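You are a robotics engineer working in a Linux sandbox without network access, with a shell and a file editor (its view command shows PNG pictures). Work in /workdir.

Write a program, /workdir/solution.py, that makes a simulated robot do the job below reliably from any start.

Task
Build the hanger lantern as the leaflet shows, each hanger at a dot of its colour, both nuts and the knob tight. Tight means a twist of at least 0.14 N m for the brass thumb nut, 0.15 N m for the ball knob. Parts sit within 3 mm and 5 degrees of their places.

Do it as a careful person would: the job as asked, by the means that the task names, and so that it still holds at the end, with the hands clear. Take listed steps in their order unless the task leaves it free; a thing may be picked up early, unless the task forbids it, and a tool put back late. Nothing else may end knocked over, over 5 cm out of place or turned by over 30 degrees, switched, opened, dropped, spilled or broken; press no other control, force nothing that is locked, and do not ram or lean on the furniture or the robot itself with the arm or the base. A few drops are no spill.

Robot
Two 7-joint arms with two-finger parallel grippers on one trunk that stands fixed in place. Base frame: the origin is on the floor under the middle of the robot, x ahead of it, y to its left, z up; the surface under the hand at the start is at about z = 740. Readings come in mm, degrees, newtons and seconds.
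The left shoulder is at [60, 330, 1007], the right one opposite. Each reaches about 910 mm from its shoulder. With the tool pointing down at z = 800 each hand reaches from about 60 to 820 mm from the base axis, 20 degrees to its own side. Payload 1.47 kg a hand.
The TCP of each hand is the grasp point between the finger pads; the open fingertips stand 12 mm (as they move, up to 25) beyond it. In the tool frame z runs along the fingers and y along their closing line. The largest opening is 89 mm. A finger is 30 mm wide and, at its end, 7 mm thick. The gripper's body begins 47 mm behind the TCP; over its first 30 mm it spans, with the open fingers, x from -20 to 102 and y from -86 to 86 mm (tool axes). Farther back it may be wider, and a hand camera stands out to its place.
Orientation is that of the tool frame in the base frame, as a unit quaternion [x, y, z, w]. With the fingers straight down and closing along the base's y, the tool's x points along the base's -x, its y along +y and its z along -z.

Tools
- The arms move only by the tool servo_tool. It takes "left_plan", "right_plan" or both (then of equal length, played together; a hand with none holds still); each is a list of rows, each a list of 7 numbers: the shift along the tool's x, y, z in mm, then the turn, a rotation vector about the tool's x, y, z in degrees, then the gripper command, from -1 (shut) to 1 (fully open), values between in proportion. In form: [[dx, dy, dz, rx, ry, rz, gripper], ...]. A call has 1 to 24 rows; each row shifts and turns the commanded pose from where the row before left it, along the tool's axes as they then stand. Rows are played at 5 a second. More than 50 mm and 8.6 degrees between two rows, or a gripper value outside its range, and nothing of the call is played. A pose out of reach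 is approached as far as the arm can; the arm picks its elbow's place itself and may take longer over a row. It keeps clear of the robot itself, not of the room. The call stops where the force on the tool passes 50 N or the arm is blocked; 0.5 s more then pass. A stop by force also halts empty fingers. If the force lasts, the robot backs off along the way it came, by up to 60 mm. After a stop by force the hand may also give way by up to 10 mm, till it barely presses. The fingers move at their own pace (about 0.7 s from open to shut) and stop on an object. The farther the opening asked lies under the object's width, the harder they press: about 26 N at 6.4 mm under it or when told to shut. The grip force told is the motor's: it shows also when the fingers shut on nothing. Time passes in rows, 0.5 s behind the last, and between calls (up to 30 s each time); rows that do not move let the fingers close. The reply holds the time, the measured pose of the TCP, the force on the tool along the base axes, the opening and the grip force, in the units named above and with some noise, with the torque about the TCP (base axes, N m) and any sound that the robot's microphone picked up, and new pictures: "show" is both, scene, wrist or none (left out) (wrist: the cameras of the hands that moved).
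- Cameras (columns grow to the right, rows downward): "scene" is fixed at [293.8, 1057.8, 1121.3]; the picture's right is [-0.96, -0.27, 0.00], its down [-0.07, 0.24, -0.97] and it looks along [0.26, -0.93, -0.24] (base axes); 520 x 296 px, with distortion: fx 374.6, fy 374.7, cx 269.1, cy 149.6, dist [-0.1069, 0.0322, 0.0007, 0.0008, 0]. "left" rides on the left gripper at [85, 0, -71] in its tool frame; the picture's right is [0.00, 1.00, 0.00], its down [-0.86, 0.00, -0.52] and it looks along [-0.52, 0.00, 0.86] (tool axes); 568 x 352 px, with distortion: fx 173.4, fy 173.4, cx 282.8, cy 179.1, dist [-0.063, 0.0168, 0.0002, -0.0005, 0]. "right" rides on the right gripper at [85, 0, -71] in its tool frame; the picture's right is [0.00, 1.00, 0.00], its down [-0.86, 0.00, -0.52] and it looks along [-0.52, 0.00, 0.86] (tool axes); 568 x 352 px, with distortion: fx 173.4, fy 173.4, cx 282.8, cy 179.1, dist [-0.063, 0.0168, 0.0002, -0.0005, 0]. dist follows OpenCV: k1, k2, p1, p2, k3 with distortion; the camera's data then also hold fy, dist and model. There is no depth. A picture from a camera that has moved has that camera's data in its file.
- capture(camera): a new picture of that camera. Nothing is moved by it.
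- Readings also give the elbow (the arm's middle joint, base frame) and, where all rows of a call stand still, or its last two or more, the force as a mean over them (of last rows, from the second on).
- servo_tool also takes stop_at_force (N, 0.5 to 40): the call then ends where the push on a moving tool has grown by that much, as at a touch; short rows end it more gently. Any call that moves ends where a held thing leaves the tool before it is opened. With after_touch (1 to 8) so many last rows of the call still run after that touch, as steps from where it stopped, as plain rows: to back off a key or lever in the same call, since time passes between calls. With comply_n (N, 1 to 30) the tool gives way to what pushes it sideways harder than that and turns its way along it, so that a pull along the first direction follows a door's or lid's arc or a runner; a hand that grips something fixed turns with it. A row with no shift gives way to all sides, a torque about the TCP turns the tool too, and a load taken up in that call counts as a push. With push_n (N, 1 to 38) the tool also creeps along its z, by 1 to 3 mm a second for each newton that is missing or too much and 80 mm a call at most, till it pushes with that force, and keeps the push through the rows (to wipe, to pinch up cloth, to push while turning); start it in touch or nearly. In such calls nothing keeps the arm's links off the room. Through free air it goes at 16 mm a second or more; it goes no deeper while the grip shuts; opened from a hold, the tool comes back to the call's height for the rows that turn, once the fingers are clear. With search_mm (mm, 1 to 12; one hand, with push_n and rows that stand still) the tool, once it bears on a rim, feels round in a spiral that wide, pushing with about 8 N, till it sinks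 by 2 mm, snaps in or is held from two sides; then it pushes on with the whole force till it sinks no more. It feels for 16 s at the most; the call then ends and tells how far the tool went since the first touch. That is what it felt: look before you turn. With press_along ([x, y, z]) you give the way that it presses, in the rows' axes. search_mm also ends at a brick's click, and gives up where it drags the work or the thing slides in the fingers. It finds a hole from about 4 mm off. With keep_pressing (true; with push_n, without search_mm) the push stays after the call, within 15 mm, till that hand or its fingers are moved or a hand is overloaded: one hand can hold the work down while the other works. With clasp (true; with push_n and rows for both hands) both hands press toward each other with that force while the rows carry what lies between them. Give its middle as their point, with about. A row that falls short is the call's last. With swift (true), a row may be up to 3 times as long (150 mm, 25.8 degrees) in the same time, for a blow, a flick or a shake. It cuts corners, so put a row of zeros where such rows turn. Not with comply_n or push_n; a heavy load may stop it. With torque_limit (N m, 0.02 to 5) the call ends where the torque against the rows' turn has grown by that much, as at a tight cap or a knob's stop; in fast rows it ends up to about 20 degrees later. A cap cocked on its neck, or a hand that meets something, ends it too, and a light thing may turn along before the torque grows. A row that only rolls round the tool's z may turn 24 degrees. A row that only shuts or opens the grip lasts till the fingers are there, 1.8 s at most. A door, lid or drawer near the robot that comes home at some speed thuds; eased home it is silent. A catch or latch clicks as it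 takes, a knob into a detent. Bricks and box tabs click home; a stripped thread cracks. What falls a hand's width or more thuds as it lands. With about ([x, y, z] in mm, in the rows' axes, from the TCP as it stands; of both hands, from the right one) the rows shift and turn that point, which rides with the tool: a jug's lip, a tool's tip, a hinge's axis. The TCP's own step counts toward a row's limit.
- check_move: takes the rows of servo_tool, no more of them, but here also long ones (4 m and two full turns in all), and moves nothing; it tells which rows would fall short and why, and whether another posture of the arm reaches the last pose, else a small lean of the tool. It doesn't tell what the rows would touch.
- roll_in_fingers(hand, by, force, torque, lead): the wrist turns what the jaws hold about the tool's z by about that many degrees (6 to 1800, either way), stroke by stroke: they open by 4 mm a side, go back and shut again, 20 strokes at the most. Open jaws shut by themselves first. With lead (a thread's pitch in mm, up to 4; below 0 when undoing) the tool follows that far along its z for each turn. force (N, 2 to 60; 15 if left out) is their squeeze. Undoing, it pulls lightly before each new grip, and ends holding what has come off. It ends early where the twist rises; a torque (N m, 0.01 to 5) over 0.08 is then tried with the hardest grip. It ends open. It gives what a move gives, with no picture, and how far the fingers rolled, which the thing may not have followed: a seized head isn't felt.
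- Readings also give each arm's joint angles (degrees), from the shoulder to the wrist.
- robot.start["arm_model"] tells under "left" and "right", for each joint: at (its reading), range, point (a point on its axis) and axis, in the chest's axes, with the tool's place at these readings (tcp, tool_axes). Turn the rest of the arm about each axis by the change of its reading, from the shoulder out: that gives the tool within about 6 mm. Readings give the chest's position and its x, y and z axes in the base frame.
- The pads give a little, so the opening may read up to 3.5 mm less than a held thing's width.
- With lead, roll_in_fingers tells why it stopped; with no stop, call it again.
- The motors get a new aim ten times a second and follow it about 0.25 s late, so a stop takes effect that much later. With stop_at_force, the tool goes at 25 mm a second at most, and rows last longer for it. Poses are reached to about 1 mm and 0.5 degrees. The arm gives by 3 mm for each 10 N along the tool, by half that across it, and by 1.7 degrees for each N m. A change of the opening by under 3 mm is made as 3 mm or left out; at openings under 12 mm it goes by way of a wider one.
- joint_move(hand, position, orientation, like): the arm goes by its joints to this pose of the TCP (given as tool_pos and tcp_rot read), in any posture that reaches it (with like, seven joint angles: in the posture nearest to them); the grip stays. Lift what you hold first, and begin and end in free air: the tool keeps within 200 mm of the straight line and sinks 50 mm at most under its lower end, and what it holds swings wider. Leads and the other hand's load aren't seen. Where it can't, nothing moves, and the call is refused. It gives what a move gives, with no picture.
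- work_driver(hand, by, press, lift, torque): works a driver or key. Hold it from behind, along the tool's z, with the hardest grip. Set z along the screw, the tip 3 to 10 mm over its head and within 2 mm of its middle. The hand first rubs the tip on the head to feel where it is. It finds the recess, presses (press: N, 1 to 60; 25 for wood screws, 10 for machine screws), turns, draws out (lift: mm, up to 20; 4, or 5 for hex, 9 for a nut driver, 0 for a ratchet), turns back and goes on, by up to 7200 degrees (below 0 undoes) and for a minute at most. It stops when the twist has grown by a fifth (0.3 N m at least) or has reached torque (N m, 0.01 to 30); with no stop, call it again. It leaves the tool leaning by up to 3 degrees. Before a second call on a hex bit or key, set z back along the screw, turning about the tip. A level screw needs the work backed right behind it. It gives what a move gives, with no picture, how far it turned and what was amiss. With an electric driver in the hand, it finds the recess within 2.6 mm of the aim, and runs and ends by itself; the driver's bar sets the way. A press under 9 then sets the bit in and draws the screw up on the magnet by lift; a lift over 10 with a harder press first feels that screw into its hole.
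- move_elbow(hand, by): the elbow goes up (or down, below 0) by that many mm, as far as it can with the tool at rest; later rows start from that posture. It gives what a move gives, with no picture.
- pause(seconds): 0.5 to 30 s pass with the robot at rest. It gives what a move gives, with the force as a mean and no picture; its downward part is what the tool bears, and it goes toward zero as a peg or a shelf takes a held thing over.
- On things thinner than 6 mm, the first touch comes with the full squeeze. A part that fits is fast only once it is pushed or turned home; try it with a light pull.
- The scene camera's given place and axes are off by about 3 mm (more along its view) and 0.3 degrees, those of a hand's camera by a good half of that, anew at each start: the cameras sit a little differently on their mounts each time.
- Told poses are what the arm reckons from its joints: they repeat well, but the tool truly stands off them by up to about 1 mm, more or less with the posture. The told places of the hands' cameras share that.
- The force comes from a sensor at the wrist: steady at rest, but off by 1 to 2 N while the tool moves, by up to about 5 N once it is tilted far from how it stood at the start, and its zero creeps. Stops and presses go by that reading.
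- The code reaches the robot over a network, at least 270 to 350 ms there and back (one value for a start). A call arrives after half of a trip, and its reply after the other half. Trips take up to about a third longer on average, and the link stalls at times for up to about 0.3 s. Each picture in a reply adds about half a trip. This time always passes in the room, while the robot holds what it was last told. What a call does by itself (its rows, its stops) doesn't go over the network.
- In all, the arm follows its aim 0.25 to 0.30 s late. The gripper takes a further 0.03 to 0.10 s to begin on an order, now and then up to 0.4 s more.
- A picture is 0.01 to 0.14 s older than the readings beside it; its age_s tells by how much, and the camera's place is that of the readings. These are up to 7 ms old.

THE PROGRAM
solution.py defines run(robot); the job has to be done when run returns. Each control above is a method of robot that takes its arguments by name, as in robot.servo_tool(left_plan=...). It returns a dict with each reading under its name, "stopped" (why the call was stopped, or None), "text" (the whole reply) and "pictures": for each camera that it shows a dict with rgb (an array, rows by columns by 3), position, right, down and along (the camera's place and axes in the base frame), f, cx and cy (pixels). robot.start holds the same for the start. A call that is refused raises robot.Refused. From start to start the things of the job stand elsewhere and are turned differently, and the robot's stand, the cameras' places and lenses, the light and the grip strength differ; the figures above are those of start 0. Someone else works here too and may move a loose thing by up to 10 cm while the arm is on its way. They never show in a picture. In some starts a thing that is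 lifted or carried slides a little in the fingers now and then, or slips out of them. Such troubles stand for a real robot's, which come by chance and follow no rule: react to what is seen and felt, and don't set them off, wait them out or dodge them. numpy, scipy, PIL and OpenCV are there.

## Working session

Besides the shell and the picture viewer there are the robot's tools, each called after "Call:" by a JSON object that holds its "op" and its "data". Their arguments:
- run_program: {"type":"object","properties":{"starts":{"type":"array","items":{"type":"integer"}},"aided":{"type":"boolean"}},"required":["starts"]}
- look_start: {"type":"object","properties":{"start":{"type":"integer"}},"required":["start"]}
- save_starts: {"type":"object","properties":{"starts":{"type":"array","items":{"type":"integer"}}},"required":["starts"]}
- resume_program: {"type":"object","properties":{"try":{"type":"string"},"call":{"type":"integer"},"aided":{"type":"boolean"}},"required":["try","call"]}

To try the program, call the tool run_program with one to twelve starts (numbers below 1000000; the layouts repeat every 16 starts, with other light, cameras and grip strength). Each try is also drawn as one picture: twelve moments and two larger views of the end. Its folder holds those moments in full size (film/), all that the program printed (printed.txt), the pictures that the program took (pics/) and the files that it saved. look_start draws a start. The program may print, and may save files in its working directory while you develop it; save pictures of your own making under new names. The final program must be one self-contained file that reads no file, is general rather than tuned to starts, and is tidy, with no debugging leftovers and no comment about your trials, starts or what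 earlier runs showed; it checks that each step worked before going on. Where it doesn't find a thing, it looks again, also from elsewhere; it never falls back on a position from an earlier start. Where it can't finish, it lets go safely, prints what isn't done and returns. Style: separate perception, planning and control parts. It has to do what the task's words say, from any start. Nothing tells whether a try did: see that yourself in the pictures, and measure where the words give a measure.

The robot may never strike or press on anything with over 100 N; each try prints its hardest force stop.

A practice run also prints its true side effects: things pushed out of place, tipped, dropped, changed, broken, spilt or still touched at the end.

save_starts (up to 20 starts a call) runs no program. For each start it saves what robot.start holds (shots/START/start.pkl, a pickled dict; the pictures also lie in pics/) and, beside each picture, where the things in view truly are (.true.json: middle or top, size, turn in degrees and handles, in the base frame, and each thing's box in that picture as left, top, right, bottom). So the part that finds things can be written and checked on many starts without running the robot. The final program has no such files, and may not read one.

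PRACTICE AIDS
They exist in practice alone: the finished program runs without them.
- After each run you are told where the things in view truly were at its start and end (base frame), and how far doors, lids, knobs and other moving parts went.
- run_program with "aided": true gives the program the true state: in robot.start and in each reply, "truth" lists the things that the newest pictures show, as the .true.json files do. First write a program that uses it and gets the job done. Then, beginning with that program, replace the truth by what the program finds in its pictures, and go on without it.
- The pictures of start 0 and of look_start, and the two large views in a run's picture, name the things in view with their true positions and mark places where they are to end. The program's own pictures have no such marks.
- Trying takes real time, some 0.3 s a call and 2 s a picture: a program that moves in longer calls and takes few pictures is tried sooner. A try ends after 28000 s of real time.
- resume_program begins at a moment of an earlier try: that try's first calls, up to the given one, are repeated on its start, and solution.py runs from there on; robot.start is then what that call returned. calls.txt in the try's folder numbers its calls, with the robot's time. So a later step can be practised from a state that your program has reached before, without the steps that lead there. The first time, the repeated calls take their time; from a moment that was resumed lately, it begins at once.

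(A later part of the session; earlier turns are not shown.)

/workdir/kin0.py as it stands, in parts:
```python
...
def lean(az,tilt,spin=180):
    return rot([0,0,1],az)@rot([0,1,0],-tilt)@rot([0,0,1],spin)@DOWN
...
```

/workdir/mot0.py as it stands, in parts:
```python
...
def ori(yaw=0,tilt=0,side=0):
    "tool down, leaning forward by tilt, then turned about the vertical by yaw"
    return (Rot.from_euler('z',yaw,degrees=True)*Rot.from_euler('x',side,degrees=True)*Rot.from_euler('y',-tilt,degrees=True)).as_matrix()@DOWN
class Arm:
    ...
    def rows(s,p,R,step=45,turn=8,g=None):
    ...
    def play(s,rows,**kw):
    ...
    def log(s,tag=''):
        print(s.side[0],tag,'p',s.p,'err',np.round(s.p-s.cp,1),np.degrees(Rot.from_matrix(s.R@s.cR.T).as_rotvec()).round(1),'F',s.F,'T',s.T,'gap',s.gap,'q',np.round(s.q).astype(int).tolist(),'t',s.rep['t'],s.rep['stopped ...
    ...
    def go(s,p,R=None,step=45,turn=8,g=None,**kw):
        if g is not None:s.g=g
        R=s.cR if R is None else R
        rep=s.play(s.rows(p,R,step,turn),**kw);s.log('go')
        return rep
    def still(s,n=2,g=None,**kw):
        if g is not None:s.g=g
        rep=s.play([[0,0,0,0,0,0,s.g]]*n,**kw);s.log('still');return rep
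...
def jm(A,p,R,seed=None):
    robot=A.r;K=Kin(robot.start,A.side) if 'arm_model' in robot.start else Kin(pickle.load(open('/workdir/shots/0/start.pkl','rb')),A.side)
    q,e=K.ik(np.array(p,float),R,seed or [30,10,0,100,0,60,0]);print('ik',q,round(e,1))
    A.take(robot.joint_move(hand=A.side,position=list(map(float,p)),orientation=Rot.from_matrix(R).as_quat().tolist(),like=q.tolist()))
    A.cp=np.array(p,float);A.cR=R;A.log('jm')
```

```bash
cd /workdir
cat >> mot0.py <<'EOF'
def fw(az): return np.array([np.cos(np.radians(az)),np.sin(np.radians(az)),0])
Z=np.array([0,0,1.])
def gv(gap): return gap/44.5-1
def tipz(gap): return 12+np.sqrt(55**2-(gap/2-9)**2)-42.04
def tell(rep,*names):
    for t in rep.get('truth',[]):
        if any(n in t['name'] for n in names): print('    truth',t['name'],t['centre'],t['yaw'],t['tilt'],t['foot_top_z'])
def touch(A,d,f=3,step=2,**kw):
    rep=A.play(A.rows(A.cp+d,A.cR,step),stop_at_force=f,**kw);A.log('touch');return rep
EOF
cat > solution.py <<'EOF'
import sys; sys.path.insert(0,'/workdir')
from mot0 import *
B=np.array([567.3,4.3,0])
def run(robot):
    L=Arm(robot,'left');Rr=Arm(robot,'right')
    Rr.go([330,-330,1120],ori())
    L.go([480,200,1100],ori())
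    jm(L,[450,200,1080],lean(-20,0))
    # candle
    az=-70;C=np.array([425,74,822.])
    L.go(C-60*fw(az)+100*Z,lean(az,60));L.go(C-60*fw(az)+10*Z);L.go(C-10*fw(az),step=15);L.still(1,show='wrist')
    L.still(4,g=-1)
    L.go(L.cp+45*Z,step=15);tell(L.still(1,show='both'),'candle')
    L.go(B+[-90,0,870],lean(0,60),step=20);L.go(B+[-10,0,860],step=15);tell(L.still(2,show='both'),'candle')
    touch(L,-30*Z);tell(L.still(2,show='both'),'candle')
    L.still(3,g=gv(51));L.go(L.cp-70*fw(0),step=15);tell(L.still(2,show='both'),'candle')
    # sleeve
    S=np.array([667,210,865.]);az=-10
    L.go([470,150,930],lean(az,75),g=1);L.go(S-70*fw(az));L.go(S-17.5*fw(az),step=15);L.still(1,show='wrist')
    L.still(4,g=-1)
    L.go(L.cp+60*Z,step=15);tell(L.still(1,show='both'),'sleeve')
    L.go([490,150,1000],lean(0,75),step=25);L.go(B+[-90,0,1000],step=25);L.go(B+[-17.5,0,1000],step=15);tell(L.still(2,show='both'),'sleeve')
    touch(L,-125*Z,step=5);tell(L.still(2,show='both'),'sleeve')
    L.still(3,g=gv(62));L.go(L.cp-70*fw(0),step=15);tell(L.still(2,show='both'),'sleeve')
EOF
```

```text
(no output)
```

Call:
{"op": "run_program", "data": {"starts": [0], "aided": true}}

```text
start 0: the program ran to its end; ended at 64 s after 34 calls; force stops 0; side effects: lantern sleeve on the floor; pressed on rack with the arm or base; picture: runs/007_start0/film.png
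truly, at the start (base frame, mm): battery candle middle [425.0, 74.0, 799.0], turned -23.0 degrees; frosted sleeve middle [667.0, 210.0, 816.0], turned -90.0 degrees; wooden bead middle [405.0, 138.0, 757.0], turned 82.0 degrees; wooden bead middle [381.0, 244.0, 757.0], turned -171.0 degrees; slotted disc middle [434.0, 399.0, 790.0], turned -18.0 degrees; yellow hanger middle [453.0, -220.0, 877.0], turned 0.0 degrees; teal hanger middle [453.0, -275.0, 877.0], turned 0.0 degrees; yellow hanger middle [453.0, -330.0, 877.0], turned 0.0 degrees; teal hanger middle [453.0, -385.0, 877.0], turned 0.0 degrees; yellow hanger middle [593.0, -220.0, 877.0], turned 0.0 degrees; teal hanger middle [593.0, -275.0, 877.0], turned 0.0 degrees; yellow hanger middle [593.0, -330.0, 877.0], turned 0.0 degrees; teal hanger middle [593.0, -385.0, 877.0], turned 0.0 degrees; tin lid middle [642.0, 353.0, 766.0], turned -90.0 degrees; brass thumb nut middle [506.0, 222.0, 755.0], turned 137.0 degrees; brass thumb nut middle [464.0, 144.0, 755.0], turned -61.0 degrees
truly, at the end (base frame, mm): battery candle middle [620.0, 44.0, 807.0], turned -47.0 degrees; frosted sleeve middle [457.0, 275.0, 29.0], turned -108.0 degrees; wooden bead middle [405.0, 138.0, 757.0], turned 82.0 degrees; wooden bead middle [381.0, 244.0, 757.0], turned -171.0 degrees; slotted disc middle [434.0, 399.0, 790.0], turned -18.0 degrees; yellow hanger middle [453.0, -220.0, 877.0], turned 0.0 degrees; teal hanger middle [453.0, -275.0, 877.0], turned 0.0 degrees; yellow hanger middle [453.0, -330.0, 877.0], turned 0.0 degrees; teal hanger middle [453.0, -385.0, 877.0], turned 0.0 degrees; yellow hanger middle [593.0, -220.0, 877.0], turned 0.0 degrees; teal hanger middle [593.0, -275.0, 877.0], turned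 0.0 degrees; yellow hanger middle [593.0, -330.0, 877.0], turned 0.0 degrees; teal hanger middle [593.0, -385.0, 877.0], turned 0.0 degrees; tin lid middle [642.0, 353.0, 766.0], turned -90.0 degrees; brass thumb nut middle [506.0, 222.0, 755.0], turned 137.0 degrees; brass thumb nut middle [464.0, 144.0, 755.0], turned -61.0 degrees
48] t 51.7  left hand out of reach, approached as far as the arm can: row 5 (row 5: joint 1, 6 at its end (1 is at the shoulder); short by 26.0 mm and 0.0 degrees) hardest press of base, trunk or arm so far: 97 N stops so far: 1
l go p [ 574.4   55.  1001.2] err [24.6 50.7  1.2] [ 0.1  0.4 -0.5] F [-3.  -1.4 -0.3] T [ 0.1 -0.1  0.3] gap 57.1 q [175, -47, -112, 121, 48, -86, -54] t 53.6  hardest press of base, trunk or arm so far: 97 N stops so far: 1
l still p [ 574.1   54.8 1001.2] err [24.3 50.5  1.2] [ 0.1  0.4 -0.5] F [-2.8 -1.5 -0.5] T [ 0.1 -0.1  0.2] gap 57.1 q [175, -47, -112, 121, 48, -86, -54] t 54.8  hardest press of base, trunk or arm so far: 97 N stops so far: 1
    truth frosted sleeve [567.0, 55.0, 953.0] -81.0 8 [881.0, 1025.0]
l touch p [573.8  53.9 960.8] err [0. 0. 0.] [0. 0. 0.] F [-3.2 -1.9 -0.3] T [ 0.1 -0.   0.2] gap 57.1 q [175, -56, -113, 121, 41, -91, -54] t 57.9 stopped in row 10 (left hand): the force on the tool changed by as much as was asked; the commanded pose now lies on the row's line, as far along as the tool got hardest press of base, trunk or arm so far: 97 N stops so far: 1 stopped in row 10 (left hand): the force on the tool changed by as much as was asked; the commanded pose now lies on the row's line, as far along as the tool got
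l still p [573.9  54.  961. ] err [0.1 0.1 0.2] [-0.1  0.  -0.1] F [-3.6 -1.9 -1.1] T [ 0.1 -0.1  0.2] gap 57.1 q [175, -56, -113, 121, 42, -91, -54] t 59.2  hardest press of base, trunk or arm so far: 97 N stops so far: 1
    truth frosted sleeve [566.0, 55.0, 913.0] -81.0 8 [841.0, 985.0]
l still p [574.2  54.7 961.1] err [0.4 0.8 0.3] [-0.1  0.  -0.1] F [-2.2 -1.5 -0.5] T [ 0.1 -0.2  0.2] gap 62.1 q [175, -56, -113, 121, 41, -91, -54] t 61.1  hardest press of base, trunk or arm so far: 97 N stops so far: 1
l go p [540.6  56.4 962.3] err [36.8  2.5  1.5] [-0.1  0.  -0.1] F [-0.9 -1.7 -0.3] T [ 0.1 -0.1  0.2] gap 62.1 q [175, -56, -111, 126, 43, -95, -51] t 62.6  left hand out of reach, approached as far as the arm can: row 3 (row 3: joint 1, 6 at its end (1 is at the shoulder); short by 8.0 mm and 0.0 degrees) hardest press of base, trunk or arm so far: 97 N stops so far: 1
l still p [540.7  56.3 962. ] err [36.9  2.4  1.2] [-0.1  0.  -0.1] F [-0.8 -1.7 -0.2] T [ 0.1 -0.1  0.2] gap 62.1 q [175, -56, -111, 126, 43, -95, -51] t 63.9  heard: thud, thud, thud hardest press of base, trunk or arm so far: 97 N stops so far: 1
    truth frosted sleeve [457.0, 275.0, 29.0] -108.0 90 [-11.0, 69.0]
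```

```bash
cd /workdir; sed 's/hardest press.*//' runs/007_start0/printed.txt | cut -c1-330 | head -34
```

```text
r go p [ 354.5 -293.8 1097.1] err [0. 0. 0.] [0. 0. 0.] F [0.1 0.1 0.3] T [-0.  0.  0.] gap 88.7 q [55, -44, -30, 126, -21, 93, -149] t 3.3 stopped in row 3 (right hand): the arm was blocked; the commanded pose is now the measured one the right forearm leant on something, up to 97 N 
l go p [ 480.2  200.4 1100.3] err [0.2 0.4 0.3] [-0.2  0.1  0.1] F [ 0.1 -0.2 -0.3] T [0. 0. 0.] gap 88.7 q [23, -7, -5, 103, 0, 84, -162] t 4.8  
ik [ 18.6 -13.1  -0.2 112.1  -0.   80.9  -1.6] 0.0
l jm p [ 450.4  199.7 1079.8] err [ 0.4 -0.3 -0.2] [ 0.  0. -0.] F [ 0.  -0.1  0.1] T [0. 0. 0.] gap 88.7 q [19, -13, -1, 112, 0, 81, -2] t 9.0  
l go p [404.2 130.1 921.9] err [-0.3 -0.3 -0.1] [ 0.1  0.1 -0.2] F [-0.4 -1.6  0.1] T [ 0.1 -0.1  0.1] gap 88.7 q [80, -50, -65, 164, 50, 6, -109] t 12.0  
l go p [404.3 130.2 831.1] err [-0.2 -0.2 -0.9] [-0.   0.1 -0.2] F [-0.5 -1.5  0.5] T [ 0.2 -0.   0.1] gap 88.7 q [98, -67, -93, 163, 44, -11, -125] t 13.5  
l go p [421.7  83.2 821.7] err [ 0.1 -0.2 -0.3] [ 0.   0.  -0.1] F [-0.4 -1.2  0.5] T [ 0.1 -0.   0.1] gap 88.7 q [113, -76, -96, 158, 44, -24, -126] t 15.2  
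l still p [421.7  83.3 821.9] err [ 0.1 -0.1 -0.1] [ 0.2  0.1 -0.1] F [-0.9 -1.4  0.2] T [ 0.1 -0.1  0.2] gap 88.7 q [113, -76, -96, 158, 44, -24, -126] t 16.2  
l still p [421.7  83.2 821.9] err [ 0.1 -0.2 -0.1] [ 0.2  0.1 -0.1] F [-0.5 -1.2  0. ] T [ 0.1 -0.1  0.1] gap 44.4 q [113, -76, -96, 158, 44, -24, -126] t 18.4  
l go p [421.4  83.4 866.8] err [-0.2  0.  -0.2] [ 0.2  0.1 -0. ] F [-0.5 -1.9 -1. ] T [ 0.1 -0.1  0.1] gap 44.4 q [109, -67, -86, 159, 50, -18, -120] t 19.9  
l still p [421.2  83.  866.8] err [-0.4 -0.4 -0.2] [ 0.2  0.1 -0.1] F [-0.6 -1.5 -0.9] T [ 0.1 -0.1  0.1] gap 44.4 q [109, -67, -86, 159, 50, -18, -120] t 21.0  
    truth battery candle [424.0, 74.0, 844.0] -24.0 0 [794.0, 894.0]
l go p [468.6  17.9 869.6] err [-8.7 13.6 -0.4] [ -0.1   0.2 -11.7] F [-1.  -1.3 -0.7] T [ 0.1 -0.1  0.2] gap 44.4 q [175, -68, -106, 134, 43, -95, -56] t 23.7  left hand out of reach, approached as far as the arm can: row 8 (row 8: joint 1, 6 at its end (1 is at the shoulder); short by 6.0 mm and 4.0 degrees) 
l go p [546.7   1.6 860.1] err [-10.6  -2.7   0.1] [ -0.2   0.2 -11.9] F [-0.9 -1.4 -1.1] T [ 0.1 -0.1  0.2] gap 44.4 q [175, -70, -108, 120, 40, -84, -64] t 25.8  
l still p [546.8   1.8 859.6] err [-10.5  -2.5  -0.4] [ -0.1   0.2 -12. ] F [-1.  -1.4 -1.4] T [ 0.1 -0.1  0.2] gap 44.4 q [175, -70, -108, 120, 40, -84, -64] t 27.1  
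    truth battery candle [556.0, 0.0, 837.0] 34.0 0 [787.0, 887.0]
l touch p [547.1   1.8 849.6] err [0. 0. 0.] [0. 0. 0.] F [-1.  -1.6 -0.1] T [ 0.1 -0.1  0.2] gap 44.4 q [175, -72, -109, 120, 38, -85, -64] t 29.7 stopped in row 8 (left hand): the force on the tool changed by as much as was asked; the commanded pose now lies on the row's line, as far along as the tool got 
l still p [547.    1.7 849.6] err [-0.1 -0.1  0. ] [0. 0. 0.] F [-1.  -1.7 -0.2] T [ 0.1 -0.1  0.2] gap 44.4 q [175, -72, -109, 120, 38, -85, -64] t 30.9  
    truth battery candle [556.0, 0.0, 827.0] 34.0 0 [777.0, 877.0]
l still p [547.1   1.8 849.6] err [0. 0. 0.] [0. 0. 0.] F [-1.  -1.3 -0.2] T [ 0.1 -0.1  0.2] gap 50.8 q [175, -72, -109, 120, 38, -85, -64] t 32.9  
l go p [497.2   2.7 849.7] err [20.1  0.9  0.1] [ 0.1 -0.  -0.1] F [-0.7 -1.5 -0.5] T [ 0.1 -0.1  0.2] gap 50.8 q [175, -78, -105, 126, 36, -95, -64] t 34.6  left hand out of reach, approached as far as the arm can: row 4 (row 4: joint 1, 6 at its end (1 is at the shoulder); short by 6.0 mm and 0.0 degrees) 
l still p [497.2   2.8 849.8] err [20.1  1.   0.2] [ 0.1 -0.   0.1] F [-1.  -1.5 -0.4] T [ 0.1 -0.2  0.2] gap 50.8 q [175, -78, -105, 126, 36, -95, -64] t 35.8  
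    truth battery candle [609.0, 46.0, 799.0] -54.0 90 [773.0, 825.0]
l go p [489.5 151.  929.8] err [19.5  1.  -0.2] [-0.1  0.2 -0.4] F [-1.1 -1.8 -0.2] T [ 0.1 -0.1  0.3] gap 88.7 q [152, -52, -111, 156, 25, -94, -43] t 37.8  
l go p [618.9 223.3 864.8] err [20.8  1.1 -0.2] [-0.2  0.  -0.3] F [-1.  -1.7 -0.3] T [ 0.1 -0.1  0.3] gap 88.7 q [144, -60, -127, 139, 2, -75, -45] t 39.5  
l go p [670.3 213.1 865.1] err [20.5  0.1  0.1] [-0.2  0.1 -0.3] F [-1.4 -1.6 -0.4] T [ 0.1 -0.1  0.2] gap 88.7 q [148, -62, -127, 128, 4, -68, -47] t 41.1  
l still p [670.  213.3 865.1] err [20.2  0.3  0.1] [-0.2  0.2 -0.3] F [-1.1 -1.9 -0.1] T [ 0.1 -0.1  0.3] gap 88.7 q [147, -62, -127, 128, 4, -68, -47] t 42.2  
l still p [670.  213.2 865.3] err [20.2  0.2  0.3] [-0.2  0.2 -0.3] F [-1.3 -1.5  0. ] T [ 0.1 -0.1  0.2] gap 57.1 q [147, -62, -127, 128, 4, -68, -47] t 44.4  
l go p [670.  213.3 925.1] err [20.2  0.3  0.1] [-0.2  0.2 -0.3] F [-1.  -1.8 -0.7] T [ 0.1 -0.1  0.3] gap 57.1 q [144, -52, -121, 132, 11, -64, -46] t 46.0  
l still p [670.2 213.3 924.8] err [20.4  0.3 -0.2] [-0.2  0.2 -0.3] F [-0.8 -2.  -0.5] T [ 0.1 -0.1  0.3] gap 57.1 q [144, -52, -121, 132, 11, -64, -46] t 47.1  
    truth frosted sleeve [669.0, 213.0, 876.0] -90.0 0 [809.0, 944.0]
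l go p [ 509.2  151.1 1000.5] err [19.2  1.1  0.5] [ 0.1  0.1 -0.1] F [-0.7 -1.7 -0.1] T [ 0.1 -0.1  0.2] gap 57.1 q [153, -34, -101, 149, 49, -85, -40] t 49.8  
l go p [ 502.6   54.9 1000.5] err [25.3 50.6  0.5] [ 0.1  0.3 -0.5] F [-1.5 -1.8 -0.1] T [ 0.1 -0.1  0.2] gap 57.1 q [175, -46, -107, 132, 53, -95, -48] t 51.7  left hand out of reach, approached as far as the arm can: row 5 (row 5: joint 1, 6 at its end (1 is at the shoulder); short by 26.0 mm and 0.0 degrees) 
l go p [ 574.4   55.  1001.2] err [24.6 50.7  1.2] [ 0.1  0.4 -0.5] F [-3.  -1.4 -0.3] T [ 0.1 -0.1  0.3] gap 57.1 q [175, -47, -112, 121, 48, -86, -54] t 53.6  
```

View /workdir/runs/007_start0/film.png

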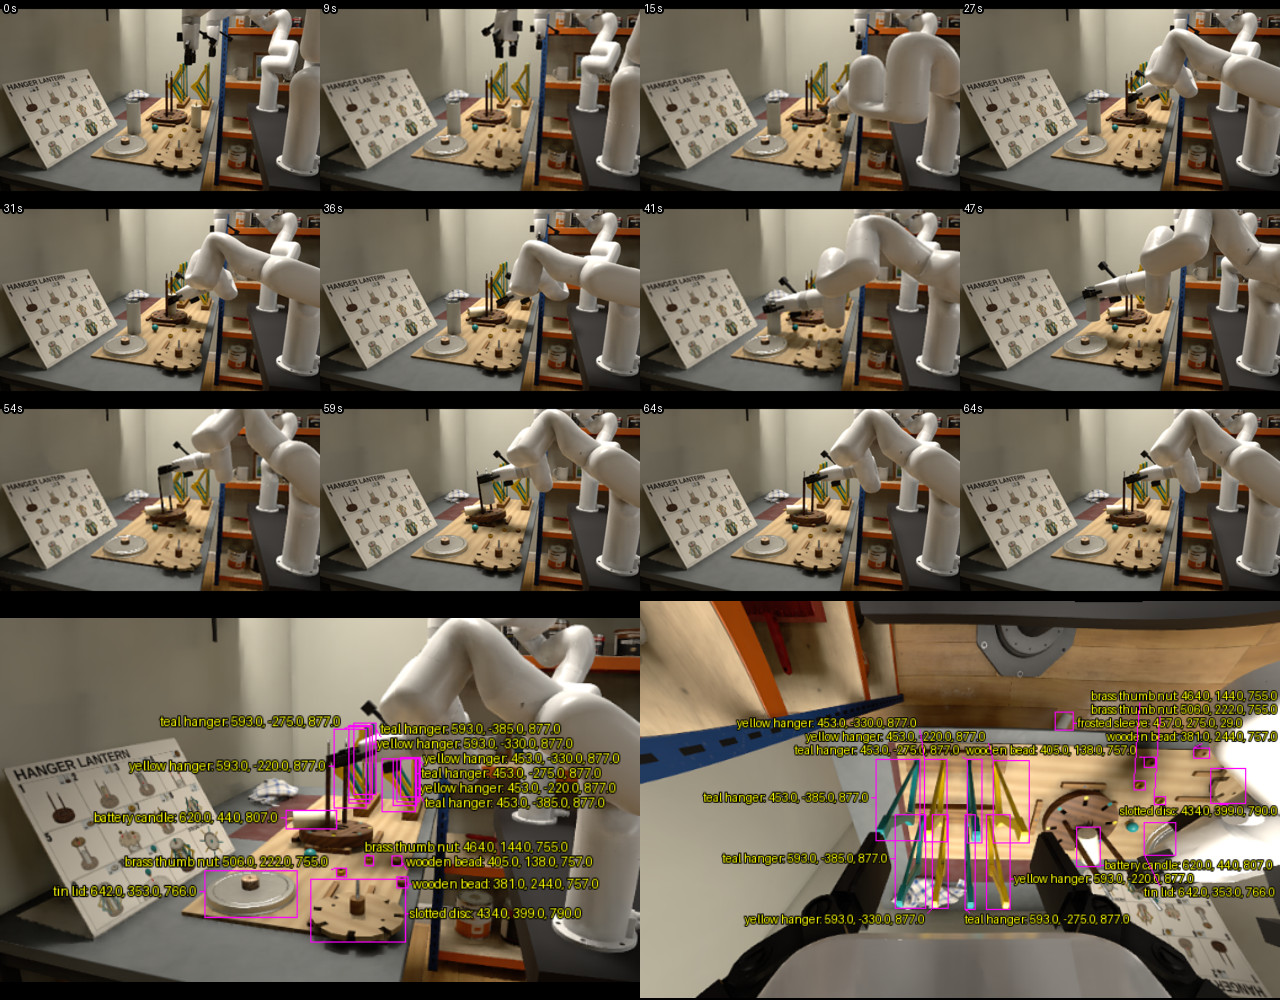

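```bash
cd /workdir; ls; wc -l *.py; cat lib0.py kin0.py mot0.py sheet.py
```

```text
__pycache__
kin0.py
lib0.py
m1.py
m2.py
m3.py
mot0.py
pics
runs
sheet.py
shots
solution.py
start0
v
   35 kin0.py
  104 lib0.py
   20 m1.py
   59 m2.py
   19 m3.py
   66 mot0.py
   15 sheet.py
   24 solution.py
  342 total
import numpy as np, cv2, json
from scipy.spatial.transform import Rotation as Rot

class Cam:
    def __init__(s, d, rgb=None):
        s.p=np.array(d['position'],float)
        R=np.array([d['right'],d['down'],d['along']],float).T
        u,_,vt=np.linalg.svd(R); s.R=u@vt
        s.K=np.array([[d['f'],0,d['cx']],[0,d.get('fy',d['f']),d['cy']],[0,0,1.]])
        s.dist=np.array(d.get('dist',[0]*5),float)
        s.rgb=rgb if rgb is not None else d.get('rgb')
    def project(s,P):
        P=np.asarray(P,float); c=(P-s.p)@s.R
        x=c[...,0]/c[...,2]; y=c[...,1]/c[...,2]
        k1,k2,p1,p2,k3=s.dist; r2=x*x+y*y
        g=1+r2*(k1+r2*(k2+r2*k3))
        xd=x*g+2*p1*x*y+p2*(r2+2*x*x); yd=y*g+p1*(r2+2*y*y)+2*p2*x*y
        return np.stack([s.K[0,0]*xd+s.K[0,2],s.K[1,1]*yd+s.K[1,2]],-1)
    def ray(s,uv):
        uv=np.asarray(uv,float)
        n=cv2.undistortPointsIter(uv.reshape(-1,1,2),s.K,s.dist,None,None,(3,50,1e-9)).reshape(-1,2)
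        d=np.c_[n,np.ones(len(n))]@s.R.T
        return (d/np.linalg.norm(d,axis=1,keepdims=True)).reshape(uv.shape[:-1]+(3,))
    def on_z(s,uv,z):
        d=s.ray(uv); return s.p+d*((z-s.p[2])/d[...,2])[...,None]
def load(path):
    path=path.replace('.png','')
    return Cam(json.load(open(path+'.json')),cv2.imread(path+'.png')[:,:,::-1].copy())
def tri(obs):
    A=np.zeros((3,3));b=np.zeros(3)
    for c,uv in obs:
        d=c.ray(uv);M=np.eye(3)-np.outer(d,d);A+=M;b+=M@c.p
    P=np.linalg.solve(A,b)
    return P,[float(np.linalg.norm(c.project(P)-uv).round(2)) for c,uv in obs]
def plane(cam,o,ex,ey,w,h,k=6,grid=10):
    "picture resampled on a plane: o is the middle, k px per mm"
    u=(np.arange(int(w*k))+.5)/k-w/2;v=(np.arange(int(h*k))+.5)/k-h/2
    P=np.array(o,float)+u[None,:,None]*np.array(ex,float)+v[:,None,None]*np.array(ey,float)
    uv=cam.project(P).astype(np.float32)
    im=cv2.remap(cam.rgb[:,:,::-1].copy(),uv[...,0],uv[...,1],cv2.INTER_CUBIC)
    if grid:
        for a in np.arange(-(w//2//grid)*grid,w/2+.1,grid):
            for b in np.arange(-(h//2//grid)*grid,h/2+.1,grid):
                cv2.circle(im,(int((a+w/2)*k),int((b+h/2)*k)),2 if (a%50==0 and b%50==0) else 1,(255,0,255),-1)
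    return im
def top(cam,x,y,z,w,h=None,k=6,grid=10):
    return plane(cam,[x,y,z],[0,1,0],[1,0,0],w,h or w,k,grid)
from scipy.optimize import least_squares
from scipy.ndimage import map_coordinates, gaussian_filter1d
def circle(c,r,n=24):
    a=np.arange(n)*2*np.pi/n
    return np.array(c,float)+r*np.c_[np.cos(a),np.sin(a),0*a], np.c_[-np.sin(a),np.cos(a),0*a]
def seg(a,b,n=6):
    a=np.array(a,float);b=np.array(b,float);t=(np.arange(n)+1)/(n+1)
    return a+t[:,None]*(b-a),np.tile((b-a)/np.linalg.norm(b-a),(n,1))
def edges(cam,P,T,reach):
    uv=cam.project(P);t=cam.project(P+.05*T)-uv;t/=np.linalg.norm(t,axis=1,keepdims=True)+1e-12
    n=np.c_[t[:,1],-t[:,0]]
    s=np.arange(-reach-2,reach+2.01,.25)
    pr=0
    for o in (-.7,0,.7):
        q=(uv[:,None]+s[None,:,None]*n[:,None]+o*t[:,None]).astype(np.float32)
        pr=pr+cv2.remap(lin(cam),q[...,0],q[...,1],cv2.INTER_CUBIC)/3
    g=np.linalg.norm(gaussian_filter1d(pr,2.4,axis=1,order=1),axis=2)*4
    sc=(np.abs(pr).mean((1,2))[:,None]/255+.01)**(-.545)/2.2;g=g*sc;w=g*np.exp(-.5*(s/reach)**2*.7);w[:,:8]=0;w[:,-8:]=0
    w[:,1:-1]*=(g[:,1:-1]>=g[:,:-2])&(g[:,1:-1]>=g[:,2:])
    k=np.clip(w.argmax(1),1,len(s)-2);i=np.arange(len(k))
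    a,b,c=g[i,k-1],g[i,k],g[i,k+1]
    d=s[k]+.25*np.clip((a-c)/(2*(a-2*b+c)-1e-9),-1,1)
    h,W=cam.rgb.shape[:2]
    ok=(w[i,k]>3)&(uv[:,0]>3)&(uv[:,1]>3)&(uv[:,0]<W-4)&(uv[:,1]<h-4)&(((P-cam.p)@cam.R[:,2])>10)
    return uv+d[:,None]*n,n,ok*np.minimum(1,b/10)
def moved(cam,m):
    import copy
    c=copy.copy(cam);c.p=cam.p+cam.R@m[:3];c.R=cam.R@Rot.from_rotvec(np.array(m[3:6]),degrees=True).as_matrix();return c
def fit(views,x0,sig,reaches=(4,3,2,1.5),draw=None):
    "views(x)->list of (cam,P,T)"
    x=np.array(x0,float);x0=x.copy();sig=np.array(sig,float)
    for r in reaches:
        E=[edges(c,P,T,r) for c,P,T in views(x)]
        def res(x):
            return np.concatenate([((c.project(P)-e)*n).sum(1)*w/.3 for (c,P,T),(e,n,w) in zip(views(x),E)]+[(x-x0)/sig*.3])
        o=least_squares(res,x,loss='cauchy',f_scale=r/1.5,x_scale=sig);x=o.x
    if draw:
        ims=[]
        for (c,P,T),(e,n,w) in zip(views(x),E):
            uv=c.project(P);lo=np.maximum(uv.min(0)-8,0).astype(int);hi=np.minimum(uv.max(0)+8,c.rgb.shape[1::-1]).astype(int)
            k=480/max(hi-lo);im=cv2.resize(c.rgb[lo[1]:hi[1],lo[0]:hi[0],::-1],None,fx=k,fy=k,interpolation=cv2.INTER_CUBIC)
            for p in np.clip(uv,-999,999): cv2.circle(im,tuple(((p-lo+.5)*k).astype(int)),1,(255,0,255),-1)
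            ims.append(cv2.copyMakeBorder(im,0,482-im.shape[0],0,482-im.shape[1],0))
        while len(ims)%min(3,len(ims)):ims.append(ims[0]*0)
        cv2.imwrite(draw,np.vstack([np.hstack(ims[i:i+3]) for i in range(0,len(ims),3)]))
    r=o.fun[:-len(x)];r=r[r!=0]*.3
    return x,np.median(np.abs(r))
def cat(l): return np.vstack([a for a,b in l]),np.vstack([b for a,b in l])
def cyl(cam,c,r,z0,z1,n=8):
    d=np.array(c[:2])-cam.p[:2];D=np.linalg.norm(d);d/=D;s=np.array([-d[1],d[0]])
    k=min(r/D,.99)
    return [seg([*(c[:2]+r*(g*s*np.sqrt(1-k*k)-k*d)),z0],[*(c[:2]+r*(g*s*np.sqrt(1-k*k)-k*d)),z1],n) for g in (1,-1)]
def rz(a): return Rot.from_euler('z',a,degrees=True).as_matrix()
_l={}
def lin(c):
    if id(c.rgb) not in _l:_l[id(c.rgb)]=(255*(c.rgb/255.)**2.2).astype(np.float32)
    return _l[id(c.rgb)]
import numpy as np
from scipy.spatial.transform import Rotation as Rot
DOWN=np.diag([-1.,1.,-1.])
def rot(axis,deg):
    return Rot.from_rotvec(np.asarray(axis,float)*np.radians(deg)).as_matrix()
def lean(az,tilt,spin=180):
    return rot([0,0,1],az)@rot([0,1,0],-tilt)@rot([0,0,1],spin)@DOWN
class Kin:
    def __init__(s,start,side):
        m=start['arm_model'][side];C=np.array(start['chest axes']).T;c=np.array(start['chest position'])
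        s.at=np.array(m['at']);s.lim=np.array(m['range'])
        s.pt=np.array(m['point'])@C.T+c;s.ax=np.array(m['axis'])@C.T;s.ax/=np.linalg.norm(s.ax,axis=1,keepdims=True)
        s.p0=C@np.array(m['tcp'])+c;s.R0=C@np.array(m['tool_axes']).T
        s.K=np.array([[[0,-a[2],a[1]],[a[2],0,-a[0]],[-a[1],a[0],0]] for a in s.ax]);s.K2=s.K@s.K
    def fk(s,q):
        d=np.radians(q-s.at)
        Rs=np.eye(3)+np.sin(d)[:,None,None]*s.K+(1-np.cos(d))[:,None,None]*s.K2
        R=np.eye(3);t=np.zeros(3);P=np.empty((7,3));A=np.empty((7,3))
        for i in range(7):
            P[i]=R@s.pt[i]+t;A[i]=R@s.ax[i]
            R=R@Rs[i];t=P[i]-R@s.pt[i]
        return R@s.p0+t,R@s.R0,P,A
    def ik(s,p,R,q,like=None,n=80):
        q=np.array(q,float);like=q.copy() if like is None else np.array(like,float)
        for i in range(n):
            pp,RR,P,A=s.fk(q)
            e=np.r_[p-pp,200*Rot.from_matrix(R@RR.T).as_rotvec()]
            J=np.vstack([np.cross(A,pp-P).T,200*A.T])
            G=J.T@np.linalg.inv(J@J.T+25*np.eye(6))
            dq=G@e
            if i<n//2: dq+=0.2*(np.eye(7)-G@J)@(np.radians(like-q)*[0,0,1,0,.2,0,0])
            elif np.linalg.norm(e)<.2:break
            dq=np.degrees(dq);dq*=min(1,15/max(np.abs(dq).max(),1e-9))
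            q=np.clip(q+dq,s.lim[:,0]+2,s.lim[:,1]-2)
        return q,np.linalg.norm(e)
import numpy as np, os, pickle
from scipy.spatial.transform import Rotation as Rot
DOWN=np.diag([-1.,1.,-1.])
def ori(yaw=0,tilt=0,side=0):
    "tool down, leaning forward by tilt, then turned about the vertical by yaw"
    return (Rot.from_euler('z',yaw,degrees=True)*Rot.from_euler('x',side,degrees=True)*Rot.from_euler('y',-tilt,degrees=True)).as_matrix()@DOWN
class Arm:
    def __init__(s,robot,side):
        s.r=robot;s.side=side;s.g=1.;s.take(robot.start);s.sync()
    def sync(s): s.cp=s.p.copy();s.cR=s.R.copy()
    def take(s,rep):
        s.rep=rep
        s.p=np.array(rep[s.side+'_tool_pos'],float);s.R=Rot.from_quat(rep[s.side+'_tcp_rot']).as_matrix()
        s.F=np.array(rep[s.side+'_force']);s.T=np.array(rep[s.side+'_torque']);s.gap=rep[s.side+'_finger_gap'];s.q=rep[s.side+'_joint angles']
        return rep
    def rows(s,p,R,step=45,turn=8,g=None):
        p0=s.cp;R0=s.cR
        p=np.array(p,float);rv=Rot.from_matrix(R0.T@R).as_rotvec()
        n=int(max(1,np.ceil(np.linalg.norm(p-p0)/step),np.ceil(np.degrees(np.linalg.norm(rv))/turn)))
        out=[]
        for i in range(n):
            Ri=R0@Rot.from_rotvec(rv*i/n).as_matrix()
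            out.append([float(v) for v in [*(Ri.T@(p-p0)/n),*np.degrees(rv/n),s.g if g is None else g]])
        return out
    def play(s,rows,**kw):
        while rows:
            now,rows=rows[:24],rows[24:]
            k=dict(kw)
            if rows:k.pop('show',None)
            rep=s.take(s.r.servo_tool(**{s.side+'_plan':now},**k))
            for r in now:
                s.cp=s.cp+s.cR@np.array(r[:3]);s.cR=s.cR@Rot.from_rotvec(r[3:6],degrees=True).as_matrix()
            if rep['stopped'] or 'push_n' in k or 'comply_n' in k:
                s.sync()
                if rep['stopped']:break
        return rep
    def log(s,tag=''):
        print(s.side[0],tag,'p',s.p,'err',np.round(s.p-s.cp,1),np.degrees(Rot.from_matrix(s.R@s.cR.T).as_rotvec()).round(1),'F',s.F,'T',s.T,'gap',s.gap,'q',np.round(s.q).astype(int).tolist(),'t',s.rep['t'],s.rep['stopped'] or '',*s.extra())
    def extra(s):
        return [l for l in s.rep['text'].split('\n') if not l.startswith(('t:','left_','right_','chest','left joints','right joints'))]
    def go(s,p,R=None,step=45,turn=8,g=None,**kw):
        if g is not None:s.g=g
        R=s.cR if R is None else R
        rep=s.play(s.rows(p,R,step,turn),**kw);s.log('go')
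        return rep
    def still(s,n=2,g=None,**kw):
        if g is not None:s.g=g
        rep=s.play([[0,0,0,0,0,0,s.g]]*n,**kw);s.log('still');return rep
    def look(s):
        return s.r.capture(camera=s.side)
from kin0 import Kin,lean,rot
np.set_printoptions(precision=1,suppress=True,linewidth=200)
def jm(A,p,R,seed=None):
    robot=A.r;K=Kin(robot.start,A.side) if 'arm_model' in robot.start else Kin(pickle.load(open('/workdir/shots/0/start.pkl','rb')),A.side)
    q,e=K.ik(np.array(p,float),R,seed or [30,10,0,100,0,60,0]);print('ik',q,round(e,1))
    A.take(robot.joint_move(hand=A.side,position=list(map(float,p)),orientation=Rot.from_matrix(R).as_quat().tolist(),like=q.tolist()))
    A.cp=np.array(p,float);A.cR=R;A.log('jm')
def fw(az): return np.array([np.cos(np.radians(az)),np.sin(np.radians(az)),0])
Z=np.array([0,0,1.])
def gv(gap): return gap/44.5-1
def tipz(gap): return 12+np.sqrt(55**2-(gap/2-9)**2)-42.04
def tell(rep,*names):
    for t in rep.get('truth',[]):
        if any(n in t['name'] for n in names): print('    truth',t['name'],t['centre'],t['yaw'],t['tilt'],t['foot_top_z'])
def touch(A,d,f=3,step=2,**kw):
    rep=A.play(A.rows(A.cp+d,A.cR,step),stop_at_force=f,**kw);A.log('touch');return rep
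import sys,cv2,numpy as np,os
def sheet(fs,out,cols=3,k=1,crop=None):
    ims=[]
    for f in fs:
        im=cv2.imread(f)
        if crop: im=im[crop[1]:crop[3],crop[0]:crop[2]]
        im=cv2.resize(im,None,fx=k,fy=k,interpolation=cv2.INTER_CUBIC)
        cv2.putText(im,os.path.basename(f)[:-4],(3,14),0,.5,(255,0,255),1)
        ims.append(im)
    h=max(i.shape[0] for i in ims);w=max(i.shape[1] for i in ims)
    ims=[cv2.copyMakeBorder(i,0,h-i.shape[0],0,w-i.shape[1],0) for i in ims]
    while len(ims)%cols: ims.append(ims[0]*0)
    cv2.imwrite(out,np.vstack([np.hstack(ims[i:i+cols]) for i in range(0,len(ims),cols)]))
if __name__=='__main__':
    sheet(sys.argv[4:],sys.argv[1],int(sys.argv[2]),float(sys.argv[3]))
```

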